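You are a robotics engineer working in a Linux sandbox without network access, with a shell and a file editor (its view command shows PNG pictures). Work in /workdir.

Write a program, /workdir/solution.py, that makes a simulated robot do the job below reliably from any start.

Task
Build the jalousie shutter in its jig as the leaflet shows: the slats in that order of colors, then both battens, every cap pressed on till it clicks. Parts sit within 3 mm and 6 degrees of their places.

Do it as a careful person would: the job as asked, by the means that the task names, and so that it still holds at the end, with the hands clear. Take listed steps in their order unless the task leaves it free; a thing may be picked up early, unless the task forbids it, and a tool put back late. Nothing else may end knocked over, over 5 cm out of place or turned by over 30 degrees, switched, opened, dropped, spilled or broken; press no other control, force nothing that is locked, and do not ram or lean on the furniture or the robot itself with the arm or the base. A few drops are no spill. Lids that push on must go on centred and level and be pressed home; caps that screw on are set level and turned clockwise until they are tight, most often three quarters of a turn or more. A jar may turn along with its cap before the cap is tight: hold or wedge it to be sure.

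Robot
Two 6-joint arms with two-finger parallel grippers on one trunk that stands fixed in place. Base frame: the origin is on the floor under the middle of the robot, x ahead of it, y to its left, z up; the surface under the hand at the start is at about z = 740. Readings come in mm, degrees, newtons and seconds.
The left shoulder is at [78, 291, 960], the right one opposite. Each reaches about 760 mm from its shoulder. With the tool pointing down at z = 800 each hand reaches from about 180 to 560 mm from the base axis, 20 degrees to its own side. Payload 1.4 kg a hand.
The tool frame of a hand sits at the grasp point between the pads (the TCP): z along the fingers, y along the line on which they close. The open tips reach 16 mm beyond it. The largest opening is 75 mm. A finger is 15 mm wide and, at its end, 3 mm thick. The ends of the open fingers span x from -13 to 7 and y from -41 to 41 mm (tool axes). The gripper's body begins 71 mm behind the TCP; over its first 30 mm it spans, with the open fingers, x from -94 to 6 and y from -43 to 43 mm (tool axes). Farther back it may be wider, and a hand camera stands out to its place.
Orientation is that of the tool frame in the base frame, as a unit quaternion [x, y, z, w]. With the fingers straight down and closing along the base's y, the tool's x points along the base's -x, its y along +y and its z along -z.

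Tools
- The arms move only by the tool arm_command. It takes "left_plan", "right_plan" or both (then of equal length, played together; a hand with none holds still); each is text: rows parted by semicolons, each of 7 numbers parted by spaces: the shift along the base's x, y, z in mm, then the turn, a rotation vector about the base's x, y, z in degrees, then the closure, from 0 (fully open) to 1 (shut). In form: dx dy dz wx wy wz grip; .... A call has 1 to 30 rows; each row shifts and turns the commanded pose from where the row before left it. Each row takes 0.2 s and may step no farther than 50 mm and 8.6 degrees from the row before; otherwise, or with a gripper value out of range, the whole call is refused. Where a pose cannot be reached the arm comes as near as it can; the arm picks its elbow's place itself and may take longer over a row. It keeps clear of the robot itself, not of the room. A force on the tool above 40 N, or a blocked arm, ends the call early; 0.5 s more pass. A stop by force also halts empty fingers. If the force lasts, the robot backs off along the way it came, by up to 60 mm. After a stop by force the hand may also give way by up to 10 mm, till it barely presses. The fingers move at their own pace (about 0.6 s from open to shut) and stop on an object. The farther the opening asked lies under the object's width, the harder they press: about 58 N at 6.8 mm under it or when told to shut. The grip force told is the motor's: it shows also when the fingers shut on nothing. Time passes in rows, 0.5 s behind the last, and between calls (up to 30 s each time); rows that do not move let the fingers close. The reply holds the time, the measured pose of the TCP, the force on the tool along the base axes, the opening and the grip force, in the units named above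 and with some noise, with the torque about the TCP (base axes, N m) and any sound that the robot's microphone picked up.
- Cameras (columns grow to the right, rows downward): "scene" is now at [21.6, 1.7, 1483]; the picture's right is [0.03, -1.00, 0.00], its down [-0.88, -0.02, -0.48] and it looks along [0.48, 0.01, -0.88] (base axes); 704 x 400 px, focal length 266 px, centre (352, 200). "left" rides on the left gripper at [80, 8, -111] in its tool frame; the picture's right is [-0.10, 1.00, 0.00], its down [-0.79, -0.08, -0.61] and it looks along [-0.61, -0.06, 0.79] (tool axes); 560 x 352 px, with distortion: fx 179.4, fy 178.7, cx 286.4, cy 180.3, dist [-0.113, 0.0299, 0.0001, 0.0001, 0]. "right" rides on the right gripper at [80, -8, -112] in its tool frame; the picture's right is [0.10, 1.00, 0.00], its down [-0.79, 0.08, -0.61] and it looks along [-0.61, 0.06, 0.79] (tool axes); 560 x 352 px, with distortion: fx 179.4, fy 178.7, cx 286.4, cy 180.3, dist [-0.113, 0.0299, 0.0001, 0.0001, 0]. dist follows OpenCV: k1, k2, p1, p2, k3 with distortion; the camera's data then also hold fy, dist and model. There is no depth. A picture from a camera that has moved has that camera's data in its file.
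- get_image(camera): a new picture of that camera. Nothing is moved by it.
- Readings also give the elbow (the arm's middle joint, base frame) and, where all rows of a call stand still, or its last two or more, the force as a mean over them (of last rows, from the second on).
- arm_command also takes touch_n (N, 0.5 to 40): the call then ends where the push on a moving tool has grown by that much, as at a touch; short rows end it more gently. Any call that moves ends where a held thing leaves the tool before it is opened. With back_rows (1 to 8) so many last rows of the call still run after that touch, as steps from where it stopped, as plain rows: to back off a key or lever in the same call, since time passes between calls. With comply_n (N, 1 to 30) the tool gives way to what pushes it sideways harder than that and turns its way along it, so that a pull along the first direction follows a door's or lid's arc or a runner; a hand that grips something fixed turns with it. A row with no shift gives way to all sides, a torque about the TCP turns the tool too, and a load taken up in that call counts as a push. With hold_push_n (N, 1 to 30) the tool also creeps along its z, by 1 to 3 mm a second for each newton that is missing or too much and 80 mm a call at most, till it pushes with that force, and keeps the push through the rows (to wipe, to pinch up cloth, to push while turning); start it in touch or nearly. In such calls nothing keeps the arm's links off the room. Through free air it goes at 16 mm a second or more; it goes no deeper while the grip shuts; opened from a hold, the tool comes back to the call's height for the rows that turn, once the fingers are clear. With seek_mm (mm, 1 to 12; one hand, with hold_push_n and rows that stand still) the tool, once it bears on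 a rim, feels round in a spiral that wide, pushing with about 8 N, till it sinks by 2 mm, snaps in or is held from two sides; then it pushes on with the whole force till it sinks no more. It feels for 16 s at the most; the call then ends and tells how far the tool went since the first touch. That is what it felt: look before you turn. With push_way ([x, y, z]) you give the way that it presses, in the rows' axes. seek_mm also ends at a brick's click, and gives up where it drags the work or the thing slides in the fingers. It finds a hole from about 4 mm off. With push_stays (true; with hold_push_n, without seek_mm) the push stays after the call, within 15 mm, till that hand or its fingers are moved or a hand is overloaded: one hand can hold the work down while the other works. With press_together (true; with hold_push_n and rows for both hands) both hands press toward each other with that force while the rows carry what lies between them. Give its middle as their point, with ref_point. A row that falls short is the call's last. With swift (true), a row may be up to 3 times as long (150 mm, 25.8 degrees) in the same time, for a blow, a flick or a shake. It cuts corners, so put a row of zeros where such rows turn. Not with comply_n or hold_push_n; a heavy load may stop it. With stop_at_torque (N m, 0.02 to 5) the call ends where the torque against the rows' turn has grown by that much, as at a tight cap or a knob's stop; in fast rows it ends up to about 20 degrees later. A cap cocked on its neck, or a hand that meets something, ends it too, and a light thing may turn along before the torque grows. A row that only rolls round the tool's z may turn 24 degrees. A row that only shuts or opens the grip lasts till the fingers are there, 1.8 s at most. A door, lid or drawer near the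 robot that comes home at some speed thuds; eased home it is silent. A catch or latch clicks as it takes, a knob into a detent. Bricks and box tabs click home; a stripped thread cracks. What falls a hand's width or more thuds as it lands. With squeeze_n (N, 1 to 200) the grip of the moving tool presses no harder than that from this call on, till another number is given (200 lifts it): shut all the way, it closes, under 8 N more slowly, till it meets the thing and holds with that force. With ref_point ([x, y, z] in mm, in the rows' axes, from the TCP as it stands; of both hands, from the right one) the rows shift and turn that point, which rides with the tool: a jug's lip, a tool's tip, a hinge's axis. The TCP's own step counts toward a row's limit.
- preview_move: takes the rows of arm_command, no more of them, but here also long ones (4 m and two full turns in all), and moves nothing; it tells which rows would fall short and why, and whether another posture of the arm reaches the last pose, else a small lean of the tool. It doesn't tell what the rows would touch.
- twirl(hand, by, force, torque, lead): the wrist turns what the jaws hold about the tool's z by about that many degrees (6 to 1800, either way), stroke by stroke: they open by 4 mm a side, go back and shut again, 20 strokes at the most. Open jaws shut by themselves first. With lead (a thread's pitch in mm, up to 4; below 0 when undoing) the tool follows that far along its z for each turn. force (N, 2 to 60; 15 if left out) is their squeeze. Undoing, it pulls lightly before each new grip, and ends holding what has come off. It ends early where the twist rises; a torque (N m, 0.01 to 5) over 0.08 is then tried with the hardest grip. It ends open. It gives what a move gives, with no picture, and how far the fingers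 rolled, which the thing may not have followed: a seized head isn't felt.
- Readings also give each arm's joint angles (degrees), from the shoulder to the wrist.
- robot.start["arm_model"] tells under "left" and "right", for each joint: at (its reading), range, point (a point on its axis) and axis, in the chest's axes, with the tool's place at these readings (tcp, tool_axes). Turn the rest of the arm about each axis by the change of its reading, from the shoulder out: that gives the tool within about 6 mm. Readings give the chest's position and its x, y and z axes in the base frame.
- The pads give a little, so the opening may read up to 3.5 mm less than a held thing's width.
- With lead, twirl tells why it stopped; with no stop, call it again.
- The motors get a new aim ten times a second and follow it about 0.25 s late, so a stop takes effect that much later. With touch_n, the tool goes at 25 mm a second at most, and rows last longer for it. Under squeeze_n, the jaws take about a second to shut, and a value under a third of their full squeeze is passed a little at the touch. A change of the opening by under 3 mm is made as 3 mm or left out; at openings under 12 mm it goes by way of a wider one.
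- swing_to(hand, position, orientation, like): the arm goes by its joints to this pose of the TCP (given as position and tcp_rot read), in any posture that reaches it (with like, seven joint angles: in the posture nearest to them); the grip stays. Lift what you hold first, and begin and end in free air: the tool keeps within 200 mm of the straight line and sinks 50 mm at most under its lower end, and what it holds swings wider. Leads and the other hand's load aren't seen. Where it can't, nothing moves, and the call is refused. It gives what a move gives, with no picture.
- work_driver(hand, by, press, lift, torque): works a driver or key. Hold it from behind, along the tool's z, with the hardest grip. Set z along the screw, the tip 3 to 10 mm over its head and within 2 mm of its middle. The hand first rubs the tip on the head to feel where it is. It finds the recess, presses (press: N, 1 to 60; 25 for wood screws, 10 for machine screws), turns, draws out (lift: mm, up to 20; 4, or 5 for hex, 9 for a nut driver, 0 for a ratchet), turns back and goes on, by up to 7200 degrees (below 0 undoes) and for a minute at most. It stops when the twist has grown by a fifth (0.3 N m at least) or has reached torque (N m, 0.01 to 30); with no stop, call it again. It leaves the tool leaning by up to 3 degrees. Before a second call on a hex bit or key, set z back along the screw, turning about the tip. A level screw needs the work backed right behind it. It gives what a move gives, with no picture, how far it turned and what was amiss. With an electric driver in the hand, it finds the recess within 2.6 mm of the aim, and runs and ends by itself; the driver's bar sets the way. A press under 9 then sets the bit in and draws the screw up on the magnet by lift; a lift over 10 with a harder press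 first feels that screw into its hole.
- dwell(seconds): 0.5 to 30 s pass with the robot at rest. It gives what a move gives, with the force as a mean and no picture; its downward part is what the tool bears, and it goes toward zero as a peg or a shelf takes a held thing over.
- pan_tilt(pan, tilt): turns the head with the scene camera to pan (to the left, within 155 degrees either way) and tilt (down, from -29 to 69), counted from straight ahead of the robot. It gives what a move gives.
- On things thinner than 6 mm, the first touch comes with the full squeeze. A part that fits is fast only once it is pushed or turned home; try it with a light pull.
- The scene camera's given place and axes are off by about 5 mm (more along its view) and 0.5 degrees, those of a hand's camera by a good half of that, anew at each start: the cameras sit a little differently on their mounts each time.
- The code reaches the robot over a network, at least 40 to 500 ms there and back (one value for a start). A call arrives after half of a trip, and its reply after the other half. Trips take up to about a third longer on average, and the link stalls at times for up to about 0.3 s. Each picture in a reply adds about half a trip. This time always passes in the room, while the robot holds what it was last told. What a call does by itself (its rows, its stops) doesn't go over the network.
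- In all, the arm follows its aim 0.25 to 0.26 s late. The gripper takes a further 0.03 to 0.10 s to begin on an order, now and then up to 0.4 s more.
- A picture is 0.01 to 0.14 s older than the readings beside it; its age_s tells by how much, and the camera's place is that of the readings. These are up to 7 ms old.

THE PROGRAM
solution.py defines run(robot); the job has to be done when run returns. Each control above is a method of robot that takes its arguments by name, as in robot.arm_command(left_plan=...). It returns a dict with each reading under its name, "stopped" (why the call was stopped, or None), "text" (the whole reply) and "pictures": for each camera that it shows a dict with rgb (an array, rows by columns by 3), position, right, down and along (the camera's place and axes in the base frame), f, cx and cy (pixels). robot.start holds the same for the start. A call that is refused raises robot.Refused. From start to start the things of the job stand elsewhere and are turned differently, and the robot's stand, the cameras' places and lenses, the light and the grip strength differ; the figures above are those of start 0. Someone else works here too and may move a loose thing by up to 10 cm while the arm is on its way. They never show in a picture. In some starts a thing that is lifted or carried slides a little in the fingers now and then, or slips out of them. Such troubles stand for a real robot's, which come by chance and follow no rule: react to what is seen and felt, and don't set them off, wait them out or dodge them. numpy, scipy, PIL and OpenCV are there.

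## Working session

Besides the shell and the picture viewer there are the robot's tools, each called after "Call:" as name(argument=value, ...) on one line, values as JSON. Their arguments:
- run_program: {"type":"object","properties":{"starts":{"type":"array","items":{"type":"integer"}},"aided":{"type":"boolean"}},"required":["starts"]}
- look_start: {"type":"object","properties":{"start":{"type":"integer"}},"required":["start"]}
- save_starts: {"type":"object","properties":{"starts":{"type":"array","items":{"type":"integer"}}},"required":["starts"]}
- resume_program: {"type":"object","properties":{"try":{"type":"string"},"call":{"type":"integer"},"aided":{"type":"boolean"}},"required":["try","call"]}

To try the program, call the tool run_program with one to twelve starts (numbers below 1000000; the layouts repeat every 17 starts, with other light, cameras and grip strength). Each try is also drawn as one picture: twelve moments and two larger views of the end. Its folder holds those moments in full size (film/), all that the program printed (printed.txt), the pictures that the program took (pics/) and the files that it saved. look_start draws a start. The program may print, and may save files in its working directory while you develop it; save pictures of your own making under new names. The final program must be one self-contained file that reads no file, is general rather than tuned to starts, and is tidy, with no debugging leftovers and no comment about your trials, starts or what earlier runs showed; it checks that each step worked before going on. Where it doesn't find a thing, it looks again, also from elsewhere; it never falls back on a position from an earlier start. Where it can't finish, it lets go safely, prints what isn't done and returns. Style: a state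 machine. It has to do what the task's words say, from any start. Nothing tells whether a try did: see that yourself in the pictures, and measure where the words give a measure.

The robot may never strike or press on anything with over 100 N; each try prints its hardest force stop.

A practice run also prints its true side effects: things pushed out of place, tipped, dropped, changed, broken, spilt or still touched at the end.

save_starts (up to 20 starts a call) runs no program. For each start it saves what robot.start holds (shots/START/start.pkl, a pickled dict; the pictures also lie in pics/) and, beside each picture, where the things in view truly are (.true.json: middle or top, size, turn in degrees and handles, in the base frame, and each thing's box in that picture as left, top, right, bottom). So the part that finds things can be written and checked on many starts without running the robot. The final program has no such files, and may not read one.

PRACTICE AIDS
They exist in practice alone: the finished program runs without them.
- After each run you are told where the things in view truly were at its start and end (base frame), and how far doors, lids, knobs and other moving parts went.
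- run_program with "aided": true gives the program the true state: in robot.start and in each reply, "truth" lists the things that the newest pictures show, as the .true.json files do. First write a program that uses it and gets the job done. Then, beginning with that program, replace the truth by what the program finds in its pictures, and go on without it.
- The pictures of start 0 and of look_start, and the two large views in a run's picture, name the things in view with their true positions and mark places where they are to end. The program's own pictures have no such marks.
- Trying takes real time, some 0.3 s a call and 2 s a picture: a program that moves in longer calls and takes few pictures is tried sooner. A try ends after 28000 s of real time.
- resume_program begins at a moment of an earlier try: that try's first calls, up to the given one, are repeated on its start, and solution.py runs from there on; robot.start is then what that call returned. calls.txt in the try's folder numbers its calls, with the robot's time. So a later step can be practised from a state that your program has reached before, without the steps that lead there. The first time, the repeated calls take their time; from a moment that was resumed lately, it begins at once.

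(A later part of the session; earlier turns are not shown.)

View /workdir/tmp/z.png

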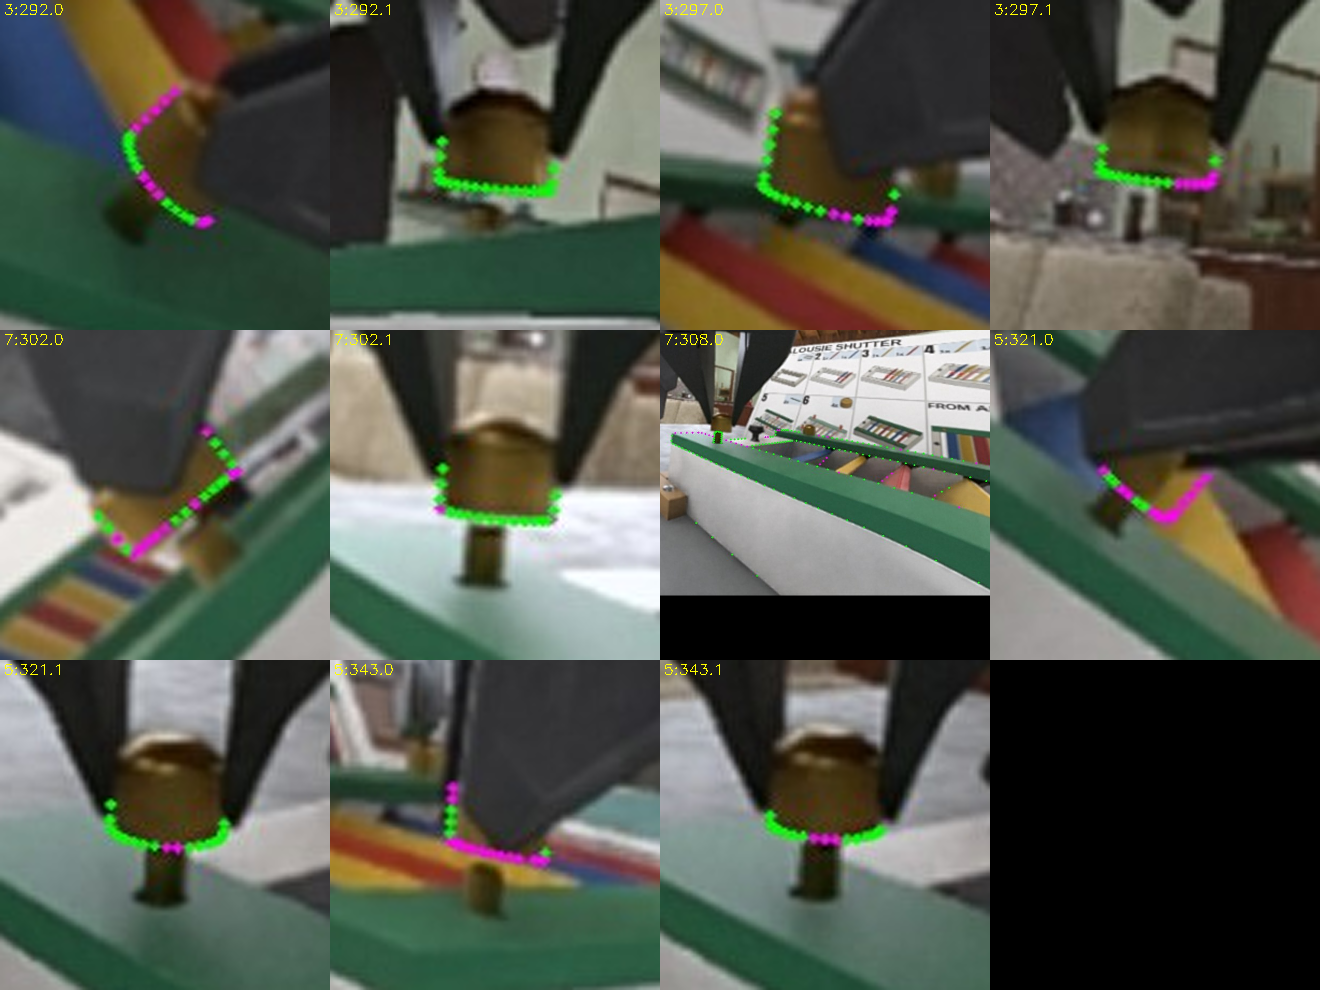

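```bash
cd /workdir; ls; wc -l src/*.py; cat src/f_job.py
```

```text
build.py
dev.txt
ev.sh
kin0.py
lg.sh
mont.py
ovz.py
pics
runs
shots
solution.py
src
start0
tmp
zoom.py
   291 src/a_geo.py
   246 src/b_see.py
    67 src/base0.py
   381 src/c_kin.py
   159 src/d_survey.py
   463 src/e_plan.py
   643 src/f_job.py
   155 src/z_dev.py
  2405 total


# ---------------------------------------------------------------- looking, travelling and gripping

HEAD_TURNS = ((0.0, 52.0), (-25.0, 60.0), (25.0, 60.0))
PRESSES = (10.0, 17.0, 24.0, 31.0)
HARD_TO_GET = 3.5


class Crew:
    """The head and the two arms at work on the bench."""

    def __init__(self, robot):
        self.link, self.chance = Link(robot), np.random.default_rng(1)
        self.arms = [Arm(self.link, 'left'), Arm(self.link, 'right')]
        self.bench, self.planner, self.oriented = None, None, {}

    def other(self, arm):
        return self.arms[arm is self.arms[0]]

    def things(self):
        return self.bench.things() + [arm.part for arm in self.arms if arm.part]

    def overview(self, pan, tilt):
        if norm(np.array(self.link.readings['head pan, tilt']) - (pan, tilt)) > 1:
            self.link.call('pan_tilt', pan=pan, tilt=tilt)
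        picture = self.link.picture('scene')
        robot = [thing for arm in self.arms for thing in arm.body() + [arm.part] if thing]
        return View(Lens(picture), camera_pose(picture), robot, picture['rgb'])

    def take_stock(self):
        """Finds the loose parts anew with the head's camera."""
        view = self.overview(*HEAD_TURNS[0])
        self.bench.steady(view)
        self.bench.loose = []
        self.bench.take_stock(view)

    def view(self, arm, rgb):
        pose = arm.calibration.camera(arm.joints, arm.sense)
        return View(arm.lens, pose, arm.body()[:3] + self.other(arm).body(), rgb)

    def orient(self, arm, rgb):
        """Corrects an arm's calibration by what its camera shows of the frame; tells whether it could."""
        view, things = self.view(arm, rgb), self.things()
        pairs, doubt = [(view, mark) for mark in self.bench.landmarks()], arm.calibration.doubt(arm.joints, arm.sense)
        if sum(len(Edges(view, thing, things).points) for _, thing in pairs) < 25:
            return False
        lost = blur(view, pairs, things, doubt) > 5
        if lost:
            turn_to_frame(view, self.bench.frame, things, 8)
            doubt = doubt / 4
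        fit = best_fit(view, pairs, things, doubt, 0.8, 30 if lost else 4)
        if fit.count < 20 or fit.share < (0.72 if lost else 0.45):
            return False
        arm.learn(fit)
        return True

    def look(self, arm):
        rgb = arm.snap()
        if arm.order is not self.oriented.get(arm) and self.orient(arm, rgb):
            self.oriented[arm] = arm.order
        return self.view(arm, rgb)

    def go(self, arm, goals, wanted=15):
        """Takes an arm to the first of these angles that it can get to."""
        for goal in goals:
            route = self.planner.route(arm, goal, wanted)
            if route is not None:
                return arm.sweep_through(route)
        raise Trouble(f'the {arm.name} arm finds no free way')

    def go_to(self, arm, pose):
        angles, slack = arm.calibration.solve(pose)
        if slack < 0:
            raise Trouble(f'the {arm.name} arm cannot reach its pose')
        self.go(arm, [angles])

    def park(self, arm):
        if norm(arm.aim - PARKED) > 25:
            self.go(arm, [PARKED, *PARKED + 20 * unit(self.chance.normal(size=(12, 6)))])
        arm.opening = arm.opening if arm.part else FULL_OPENING

    def park_both(self):
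        with contextlib.suppress(Trouble):
            self.park(self.arms[0])
        for arm in reversed(self.arms):
            self.park(arm)

    def calibrate(self, arm):
        """Looks at the frame from several sides, to find how the camera sits and how the joints err."""
        arm.calibration = Calibration(arm.side)
        arm.restart()
        middle, shots = self.bench.frame.place() + (0, 0, 30), []
        spots = self.planner.viewpoints(arm, middle, (220, 400), 47, self.planner.obstacles(arm), 150)
        while len(spots) and len(shots) < 7:
            seen = np.array([shot[0] for shot in shots] or [spots.mean(0)])
            novelty = norm((spots[:, None] - seen) * (2, 1.5, 1, 1, 1, 0.6)).min(1)
            index = novelty.argmax() if shots else novelty.argmin()
            route, spots = self.planner.route(arm, spots[index], 40), np.delete(spots, index, 0)
            if route is not None:
                arm.sweep_through(route)
                rgb = arm.snap()
                shots.append((arm.joints, arm.sense, rgb))
        self.go(arm, [PARKED], 40)
        parked = arm.snap(), arm.joints, arm.sense
        arm.calibration.find_mount(arm.lens, [shot[2] for shot in shots] + [parked[0]])
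        for _ in range(2):
            missed = []
            for arm.joints, arm.sense, rgb in shots:
                arm.calibration.travel(np.full(6, 90.0))
                if not self.orient(arm, rgb):
                    missed.append((arm.joints, arm.sense, rgb))
            shots = missed
        arm.calibration.travel(np.full(6, 90.0))
        arm.joints, arm.sense = parked[1:]
        arm.aim = arm.turning_point = arm.angles()
        if len(shots) > 2:
            raise Trouble(f'the {arm.name} camera does not find the frame')

    def locate(self, part, views, covariances, enough=0.8):
        """Fits a part to these views within ever wider bounds; tells whether they show it, and leaves it if not."""
        start, best = part.pose, None
        for rank, covariance in enumerate(covariances):
            if best is None or best.merit < enough:
                part.pose = start
                fit = best_fit(part, [(view, part) for view in views], self.things(), covariance, 0.8, 8 + 10 * rank)
                best = fit if best is None or fit.merit > best.merit + 0.04 else best
        seen = best.count >= 8 and best.share >= 0.55
        part.pose = best.pose if seen else start
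        return seen

    def spot(self, part, view, *sizes):
        """Finds a resting part again, by about these sizes from where it was; its holder moves with it."""
        start = part.pose
        if not self.locate(part, [view], [spread(part, (size, size, 1, 0.3, 0.3, 0.4 * size)) for size in sizes], 0.6):
            return False
        if isinstance(part, Slat) and part.stands():
            for thing in self.bench.holders + self.bench.loose:
                if isinstance(thing, Holder) or (isinstance(thing, Slat) and thing.stands() and thing is not part):
                    thing.pose = part.pose @ inverse(start) @ thing.pose
        return True

    def close_on(self, arm, part, grip, way):
        """Brings a hand that stands off along a way onto a part, and shuts it."""
        arm.settle(part.pose @ grip.poses[0], way)
        width = arm.set_jaws(0.0)
        if not -4.5 < width - grip.widths[0] < 2.5:
            arm.set_jaws(grip.widths[0] + GAPE)
            raise Trouble(f'the grip missed the part and shut to {width:.0f} mm')
        arm.part, arm.grip, arm.width = part, grip.poses[0], grip.widths[0]

    @staticmethod
    def let_go(arm, length=WITHDRAWAL):
        """Opens a hand a little and draws it straight back."""
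        arm.part, arm.haven = None, None
        arm.set_jaws(arm.width + LET_GO)
        arm.width = 0.0
        arm.line(arm.tool() @ shift(z=-length), 6)

    @staticmethod
    def draw_back(arm):
        """Takes a hand back to where its close work began, with its part if it still holds one."""
        if not arm.holds():
            arm.part, arm.width = None, 0.0
            if arm.opening == 0:
                arm.set_jaws(arm.reading('grip_width') + LET_GO)
        haven, arm.haven = arm.haven, None
        if haven is not None and gap(arm.tool(), haven)[0] > 5:
            arm.line(haven, 5)

    def bear_down(self, arm, way, forces):
        """Pushes harder step by step until something clicks; sliding off or an overload ends it, too."""
        start = arm.tool()
        with contextlib.suppress(Trouble):
            for force in forces:
                if not self.link.clicked and norm(np.cross(difference(start, arm.tool())[:3], way)) < 4:
                    arm.follow([arm.aim], push=force * way)
            arm.follow([arm.aim])

    def put_down(self, arm, tool):
        """Lowers a hand to a pose at which what it holds rests on the table, and lets go."""
        self.go_to(arm, shift(z=25.0) @ tool)
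        arm.settle(shift(z=8.0) @ tool, UPRIGHT, 2.0)
        arm.line(shift(z=-2.0) @ tool, 2)
        self.bench.loose.append(arm.part)
        self.let_go(arm)

    def measure(self, arm, cameras, size):
        """Finds with these arms' cameras how a part, which may have slid by about `size`, sits in the fingers."""
        views, part, pad = [self.look(each) for each in cameras], arm.part, arm.tool() @ shift(*PAD)
        covariances = [spread(part, (slide, 0.8, slide, roll, swivel, roll), pad) for slide, roll, swivel in
                       ((size, 1.2, size * (0.6 if isinstance(part, Cap) else 1.5)), (6, 3, 9), (12, 6, 18))]
        if arm not in cameras:
            covariances = [each + spread(part, (size,) * 3 + (0.5,) * 3) for each in covariances]
        if isinstance(part, Cap):
            for view in views:
                self.sight_on(view, min(self.bench.pins, key=lambda pin: norm(pin.place() - part.place())))
        if not self.locate(part, views, covariances, 0.55 if isinstance(part, Cap) else 0.8):
            raise Trouble('the part is not seen in the hand')
        arm.grip = inverse(part.pose) @ arm.tool()

    def sight_on(self, view, pin):
        """Turns a view a little, so that it shows a pin just where it is."""
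        start = view.pose
        fit = best_fit(view, [(view, pin)], self.things(), spread(view, (0.01,) * 3 + (0.45, 0.45, 0.01)), 0.8, 10)
        if fit.count < 5 or fit.share < 0.55:
            view.pose = start

    def refine(self, arm, watcher, size):
        """Makes a small correction to a held part's pose, if a hand's camera shows the part well enough."""
        if self.locate(arm.part, [self.look(watcher)], [spread(arm.part, (size,) * 3 + (0.3 * size,) * 3)]):
            arm.grip = inverse(arm.part.pose) @ arm.tool()

    def outlooks(self):
        """Yields views of the bench from elsewhere: with the head turned, then from the hands."""
        for pan, tilt in HEAD_TURNS[1:]:
            view = self.overview(pan, tilt)
            self.bench.steady(view)
            yield view
        for arm in self.arms:
            for x, y in grid((700, 550, 350), (100, 400)):
                spot = np.array([x, -arm.side * y, TABLE])
                angles = self.planner.viewpoints(arm, spot, (250, 380), 30, self.planner.obstacles(arm), 40)
                eyes = (arm.calibration.frames(angles)[:, 6] @ arm.calibration.mount)[:, :3, 3]
                self.go(arm, np.vstack([angles[np.argsort(norm((eyes - spot)[:, :2]))], PARKED]))
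                yield self.look(arm)
            self.park(arm)


# ---------------------------------------------------------------- the job

class Job:
    """The state machine: each state is a method that returns the next state.

    find_bench > calibrate > read_leaflet, and then for each berth:
    survey > choose > pick > carry > present > align > insert or press > check.
    carry may lead through rake, hand_over or set_down, and check through inspect and push_home.
    A step that fails leads to recover, and too many failures at one berth to give_up.
    """
    SETBACKS, ROUNDS = 15, 25

    def __init__(self, robot):
        self.crew = Crew(robot)
        self.calibrated, self.votes, self.todo, self.stranded = [], 0.0, None, []
        self.part = self.arm = self.grip = self.berth = self.target = self.aimed = None
        self.stroke = self.swap = None
        self.setbacks = self.rounds = self.tries = self.entries = self.rakes = 0
        self.state = self.find_bench

    def run(self):
        while self.state:
            self.step()

    def step(self):
        try:
            self.state = self.state()
        except (Trouble, ValueError, cv2.error) as trouble:
            self.state = self.setback(trouble, self.recover)

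    def setback(self, what, remedy):
        print(f'{self.state.__name__}: {what}')
        self.setbacks += 1
        return remedy if self.setbacks <= self.SETBACKS else self.give_up

    def replan(self):
        crew = self.crew
        crew.planner = Planner(crew.arms, crew.bench, crew.chance, 0.15 * self.setbacks)

    def find_bench(self):
        crew = self.crew
        for arm in crew.arms:
            arm.sweep_through([PARKED])
        view = crew.overview(*HEAD_TURNS[self.setbacks % len(HEAD_TURNS)])
        crew.bench = Bench(view)
        crew.bench.take_stock(view)
        self.votes = crew.bench.read_order(view)
        self.replan()
        return self.calibrate

    def calibrate(self):
        for arm in self.crew.arms:
            if arm not in self.calibrated:
                self.crew.calibrate(arm)
                self.calibrated.append(arm)
        return self.read_leaflet

    def read_leaflet(self):
        crew, bench, leaflet = self.crew, self.crew.bench, self.crew.bench.leaflet
        panel = carry(leaflet.pose, np.array([[0.0, -155.0, 65.0]]))[0]
        arm = crew.arms[(int(panel[Y] < 0) + self.setbacks) % 2]
        angles = crew.planner.viewpoints(arm, panel, (230, 380), 30, crew.planner.obstacles(arm), 60)
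        eyes = (arm.calibration.frames(angles)[:, 6] @ arm.calibration.mount)[:, :3, 3]
        crew.go(arm, angles[np.argsort(norm(eyes - (panel - 230 * leaflet.pose[:3, X])))])
        view = crew.look(arm)
        best_fit(leaflet, [(view, leaflet)], crew.things(), spread(leaflet, (3, 3, 2, 0.3, 0.5, 0.7)), 0.7, 8)
        self.votes = self.votes + 2 * bench.read_order(view)
        order = [SLAT_COLOURS[index] for index in self.votes.argmax(1)]
        if sorted(order) != sorted(SLAT_COLOURS * 2):
            raise Trouble('the order of the colours is not clear')
        print('the leaflet shows, from the right:', ', '.join(order))
        self.todo, self.setbacks = berths(bench.frame, order), 0
        return self.survey

    def survey(self):
        crew = self.crew
        crew.park_both()
        self.rounds += 1
        if not self.todo or self.rounds > self.ROUNDS:
            return self.give_up if self.todo else self.finish
        self.berth, self.target = self.todo[0], None
        crew.take_stock()
        return self.choose if self.stock(self.berth.colour) else self.search

    def stock(self, colour):
        """The loose parts of a colour: as many as are still needed, and less clear ones after setbacks."""
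        needed = sum(berth.colour == colour for berth in self.todo) + self.setbacks // 2
        return [part for part in self.crew.bench.loose if part.colour == colour][:needed]
< truncated lines 343-354 >
...f choose(self):
        """Chooses a part and a grip. Caps that would be hard to get later are brought nearer before the battens go on."""
        self.replan()
        planner, parts = self.crew.planner, self.stock(self.berth.colour)
        caps = self.stock('brass') if self.berth.kind is Batten else []
        self.stranded = [cap for cap in caps if planner.fetching(cap) > HARD_TO_GET]
        errand = planner.errand(self.stranded, 12.0 if self.setbacks < 3 else 3.0)
        choice = None if errand or not self.stranded else planner.rake_grip(parts, self.stranded)
        errand = errand or (None if choice else planner.errand(self.stranded, np.inf))
        if errand:
            self.berth, *choice = errand
        choice = choice or planner.first_grip(parts, self.berth)
        if choice is None:
            return self.setback(f'no grip brings a part to {self.berth.name}', self.search)
        self.part, self.arm, self.grip = choice
        return self.pick

    def pick(self):
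        crew, arm, part = self.crew, self.arm, self.part
        crew.park(crew.other(arm))
        arm.opening, crew.link.clicked = FULL_OPENING, False
        self.tries = self.entries = self.rakes = 0
        crew.go_to(arm, shift(z=STAND_OFF + 10) @ part.pose @ self.best_turn().poses[0])
        view = crew.look(arm)
        if not crew.spot(part, view, 3.0, 8.0):
            crew.bench.mirages.append(part.place())
            raise Trouble('the part is not where it was seen')
        for thing in crew.bench.loose:
            if thing is not part and not isinstance(thing, Slat) and norm(thing.place() - part.place()) < 220:
                crew.spot(thing, view, 2.5)
        grip = self.best_turn()
        arm.opening = min(grip.widths[0] + GAPE, FULL_OPENING)
        crew.go_to(arm, shift(z=STAND_OFF - 10) @ part.pose @ grip.poses[0])
        arm.settle(shift(z=18.0) @ part.pose @ grip.poses[0], UPRIGHT, 3.0)
        if not crew.spot(part, crew.look(arm), 1.5, 5.0):
            raise Trouble('the part is no longer in its place')
        crew.close_on(arm, part, grip, UPRIGHT)
        crew.bench.loose.remove(part)
        arm.line(shift(z=STAND_OFF) @ arm.tool(), 6)
        arm.haven = None
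        return self.carry

    def best_turn(self):
        """The chosen grip, turned by the part's symmetry that suits its place best."""
        costs = self.crew.planner.picking(self.arm, self.part, self.grip)[0]
        if not np.isfinite(costs.min()):
            raise Trouble('the part cannot be gripped as planned')
        return self.grip.under(SYMMETRIES[type(self.part)])[costs.argmin()]

    def held(self):
        return Grips(self.arm.grip, self.arm.width, 0.0)

    def carry(self):
        """Decides how the held part goes on."""
        arm, planner = self.arm, self.crew.planner
        if self.berth is not self.todo[0]:
            return self.set_down
        self.stranded = [cap for cap in self.stranded if self.rakes < 4 and planner.fetching(cap) > HARD_TO_GET]
        for cap in self.stranded:
            strokes = list(planner.raking(arm, cap, self.part, self.held(), 1))
            if strokes:
                self.stroke = (cap, *min(strokes, key=lambda stroke: stroke[0])[2:])
                return self.rake
        self.stranded = []
        direct, weary = planner.placing(arm, self.berth, self.held()).min(), self.tries >= 3
        if self.berth.kind is Cap:
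            return self.present if np.isfinite(direct) and not weary else self.relay
        self.swap = None if direct < 5 and not weary else planner.hand_over(arm, self.berth, 1)
        if np.isfinite(direct) and (self.swap is None or (direct < self.swap[0] + 1 and not weary)):
            return self.present
        self.swap = self.swap or planner.hand_over(arm, self.berth, 2)
        if self.swap is None:
            return self.setback('the part cannot be passed on', self.put_aside if self.setbacks % 3 == 2 else self.carry)
        return self.hand_over

    def rake(self):
        """Draws a cap nearer with the side of the held batten."""
        crew, arm, (cap, end, stroke) = self.crew, self.arm, self.stroke
        start, drawn = shift(*-stroke) @ end, shift(*stroke - RUN_UP * unit(stroke))
        self.rakes += 1
        crew.go_to(arm, shift(z=STAND_OFF) @ start @ arm.grip)
        crew.refine(arm, arm, 2.0)
        arm.settle(start @ arm.grip, UPRIGHT, 4.0)
        arm.haven = None
        arm.line(end @ arm.grip, 4)
        arm.line(shift(*-12 * unit(stroke)) @ end @ arm.grip, 4)
        arm.line(shift(z=STAND_OFF) @ arm.tool(), 6)
        arm.haven, cap.pose = None, drawn @ cap.pose
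        crew.park_both()
        crew.take_stock()
        self.stranded = self.stock('brass')
        return self.carry

    def hand_over(self):
        crew, giver, taker, part = self.crew, self.arm, self.crew.other(self.arm), self.part
        _, grip, meeting = self.swap
        crew.park(taker)
        crew.go_to(giver, meeting @ giver.grip)
        crew.go(taker, crew.planner.lookouts(taker, part, np.zeros((6, 6)), giver.body(), giver.body()))
        crew.measure(giver, [taker], 3.0)
        if not crew.planner.can_meet(giver, grip, part.pose, 2):
            raise Trouble('the part does not sit in the hand as planned')
        crew.go_to(taker, part.pose @ grip.poses[0] @ shift(z=-STAND_OFF - 15))
        for back, size in ((STAND_OFF + 15, 3.0), (24, 1.5)):
            tool = part.pose @ grip.poses[0]
            taker.settle(tool @ shift(z=-back), tool[:3, Z], 3.0)
            crew.refine(giver, taker, size)
            taker.opening = grip.widths[0] + GAPE
        crew.close_on(taker, part, grip, tool[:3, Z])
        self.arm, taker.haven, self.tries, self.entries = taker, None, 0, 0
        crew.let_go(giver, STAND_OFF + 15)
        crew.park(giver)
        return self.carry

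    def relay(self):
        """Chooses a spot on the table from which the held cap can be taken anew."""
        planner = self.crew.planner
        costs = {spot: cost + planner.placing(self.arm, spot, self.held()).min()
                 for spot, cost in planner.relays(self.berth)}
        if not np.isfinite(min(costs.values(), default=np.inf)):
            return self.put_aside
        self.berth = min(costs, key=costs.get)
        return self.set_down

    def set_down(self):
        crew, arm = self.crew, self.arm
        crew.park(crew.other(arm))
        costs = crew.planner.placing(arm, self.berth, self.held())[0, :, 0]
        if not np.isfinite(costs.min()):
            return self.put_aside
        crew.put_down(arm, self.berth.targets[costs.argmin()] @ arm.grip)
        return self.survey

    def put_aside(self):
        """Puts a part down wherever it can be, to take it anew."""
        self.crew.park(self.crew.other(self.arm))
        self.crew.put_down(self.arm, self.crew.planner.resting(self.arm))
        return self.survey

    def present(self):
        """Holds the part before its berth, and brings the other hand's camera to watch."""
        crew, arm, berth, watcher = self.crew, self.arm, self.berth, self.crew.other(self.arm)
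        self.tries += 1
        self.target = berth.targets[crew.planner.placing(arm, berth, self.held())[0].min(1).argmin()]
        lengths = berth.entry + 3, berth.entry + 25, self.release()
        poses = np.array([berth.short_of(self.target, length) for length in lengths])
        crew.park(watcher)
        crew.go_to(arm, poses[1] @ arm.grip)
        crew.go(watcher, crew.planner.watching(arm, poses))
        crew.measure(arm, [watcher, arm], 2.5)
        self.release()
        return self.align

    def release(self):
        """How far from home the part is best let go, as it now sits in the hand."""
        costs = self.crew.planner.placing(self.arm, self.berth, self.held())[0]
        costs = costs[gap(self.berth.targets, self.target)[1].argmin()]
        if not np.isfinite(costs.min()):
            raise Trouble('the hand has no room with the part as it sits')
        return self.berth.releases[costs.argmin()]

    def align(self):
        """Lines the part up just before its berth; after a blocked entry it aims a little to one side."""
        crew, arm, berth = self.crew, self.arm, self.berth
        aside = berth.home[:3, :3] @ turn(Z, 137.5 * self.entries)[:3, Y] * 0.8 * np.sqrt(self.entries)
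        poised = shift(*aside) @ berth.short_of(self.target, berth.entry + 3)
        arm.settle(poised @ arm.grip, berth.way, 0.9)
        for _ in range(3):
            crew.measure(arm, [crew.other(arm), arm], 1.0)
            miss = berth.aside(self.part.pose, poised)
            if miss > 0.7 or abs(berth.behind(self.part.pose, poised)) > 2.5:
                arm.settle(poised @ arm.grip, berth.way, 0.5)
            if miss < 1.2:
                break
        self.entries += 1
        self.aimed = shift(*aside) @ self.target
        return self.press if berth.kind is Cap else self.insert

    def insert(self):
        crew, arm, berth = self.crew, self.arm, self.berth
        for length in berth.stops:
            arm.line(berth.short_of(self.aimed, length) @ arm.grip, 1.5)
            if arm.lag(berth.way) > 6.5:
                raise Trouble(f'{berth.name} does not go in')
        if not self.has_entered():
            self.swing_in()
            if not self.has_entered():
                raise Trouble(f'{berth.name} has not gone in at both ends')
        arm.line(berth.short_of(self.target, self.release()) @ arm.grip, 3)
        crew.let_go(arm)
        return self.check

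    def has_entered(self):
        self.crew.measure(self.arm, [self.crew.other(self.arm), self.arm], 1.5)
        return self.berth.behind(self.part.pose, self.target) < 0.82 * self.berth.entry

    def swing_in(self):
        """Swings the part to and fro about its deeper end, so that the other end finds its way in."""
        ends = carry(self.part.pose, grid((-0.72, 0.72), (0,), (0,)) * self.part.SOLID.extent)
        pivot = shift(*ends[(ends @ self.berth.way).argmax()])
        tool = inverse(pivot) @ self.berth.short_of(self.target, self.berth.stops[-1]) @ self.arm.grip
        for angle in (2.0, -2.0, 0.0):
            self.arm.line(moved(pivot, np.r_[0, 0, 0, angle * self.berth.way]) @ tool, 1.0)

    def press(self):
        crew, arm, berth = self.crew, self.arm, self.berth
        arm.line(self.aimed @ arm.grip, 1.0)
        if arm.lag(berth.way) > 4.2 and not crew.link.clicked:
            raise Trouble(f'{berth.name} does not go over its pin')
        crew.bear_down(arm, berth.way, PRESSES)
        if not crew.link.clicked or berth.behind(self.part.pose, self.target) > 6:
            crew.link.clicked = False
            raise Trouble(f'{berth.name} does not click')
        self.accept()
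        crew.let_go(arm)
        return self.survey

    def accept(self):
        """Counts the part as fitted."""
        self.part.pose, self.target, self.setbacks, self.rounds = self.berth.home, None, 0, 0
        self.crew.bench.add_fitted(self.part)
        self.todo.pop(0)

    def find_in_berth(self, views):
        """Finds the part on its way into its berth; tells whether it is there."""
        part, berth, fits = self.part, self.berth, []
        pairs = [(view, part) for view in views]
        for share in (0.0, 0.15, 0.4, 0.7):
            part.pose = berth.short_of(self.target, share * berth.entry)
            covariance = spread(part, (1, 1, 2.5, 1, 1.5, 1), part.pose)
            fits.append(best_fit(part, pairs, self.crew.things(), covariance, 0.75, 4))
            if fits[-1].share > 0.75:
                break
        fit = max(fits, key=lambda fit: fit.count * fit.share)
        part.pose = fit.pose
        return fit.count > 12 and fit.share > 0.45 and berth.aside(part.pose, self.target) < 5

    def is_home(self):
        if self.berth.kind is Cap:
            return self.crew.link.clicked
        return self.berth.behind(self.part.pose, self.target) < 2.5

    def check(self):
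        if not (self.find_in_berth([self.crew.look(arm) for arm in self.crew.arms]) and self.is_home()):
            return self.inspect
        self.accept()
        return self.survey

    def inspect(self):
        """Looks at the berth again, from each side, with the hands out of the way."""
        crew, views, known = self.crew, [], np.zeros((6, 6))
        crew.park_both()
        self.part.pose = self.target
        for arm in crew.arms:
            crew.go(arm, crew.planner.lookouts(arm, self.part, known, [], crew.other(arm).body()))
            views.append(crew.look(arm))
            known = crew.planner.insight(arm, arm.aim, FULL_OPENING, self.part, [])
            crew.park(arm)
        if not self.find_in_berth(views):
            self.target = None
            raise Trouble(f'{self.berth.name} is not in its place')
        if not self.is_home():
            return self.setback(f'{self.berth.name} is not home', self.push_home)
        self.accept()
        return self.survey

    def push_home(self):
        """Pushes, with shut fingers, the end of the part that is farthest from home."""
        crew, berth, part = self.crew, self.berth, self.part
        ends = grid((0.0,) if berth.kind is Cap else (-0.5, 0.0, 0.5), (0,), (1,)) * berth.kind.SOLID.extent
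        ends = carry(inverse(self.target) @ berth.home, ends)
        points, homes = carry(part.pose, ends), carry(self.target, ends)
        lags = (homes - points) @ berth.way
        end = lags.argmax() if np.ptp(lags) > 1.5 else len(ends) // 2
        self.arm, tool = crew.planner.poking(part, homes[end], berth.way, lags[end] + 20)
        self.arm.opening = 0.0
        crew.go_to(self.arm, berth.short_of(tool, lags[end] + 20))
        crew.look(self.arm)
        self.arm.settle(berth.short_of(tool, lags[end] + 4), berth.way)
        self.arm.line(tool, 1.5)
        crew.bear_down(self.arm, berth.way, PRESSES if berth.kind is Cap else PRESSES[:1])
        self.arm.line(self.arm.haven, 5)
        return self.inspect

    def recover(self):
        crew = self.crew
        for arm in sorted(crew.arms, key=Arm.holds):
            crew.draw_back(arm)
        if crew.bench is None:
            return self.find_bench
        self.replan()
        if self.todo is None:
            return self.calibrate
        if self.arm and self.arm.part:
            return self.carry
        return self.survey if self.target is None else self.inspect

    def give_up(self):
        crew = self.crew
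        for arm in crew.arms * 2:
            with contextlib.suppress(Trouble, ValueError):
                crew.draw_back(arm)
                if arm.part:
                    crew.put_down(arm, crew.planner.resting(arm))
                if crew.planner:
                    crew.park(arm)
        print('not done:', ', '.join(berth.name for berth in self.todo) if self.todo else 'the shutter')

    @staticmethod
    def finish():
        print('the shutter is built')


def run(robot):
    Job(robot).run()
```

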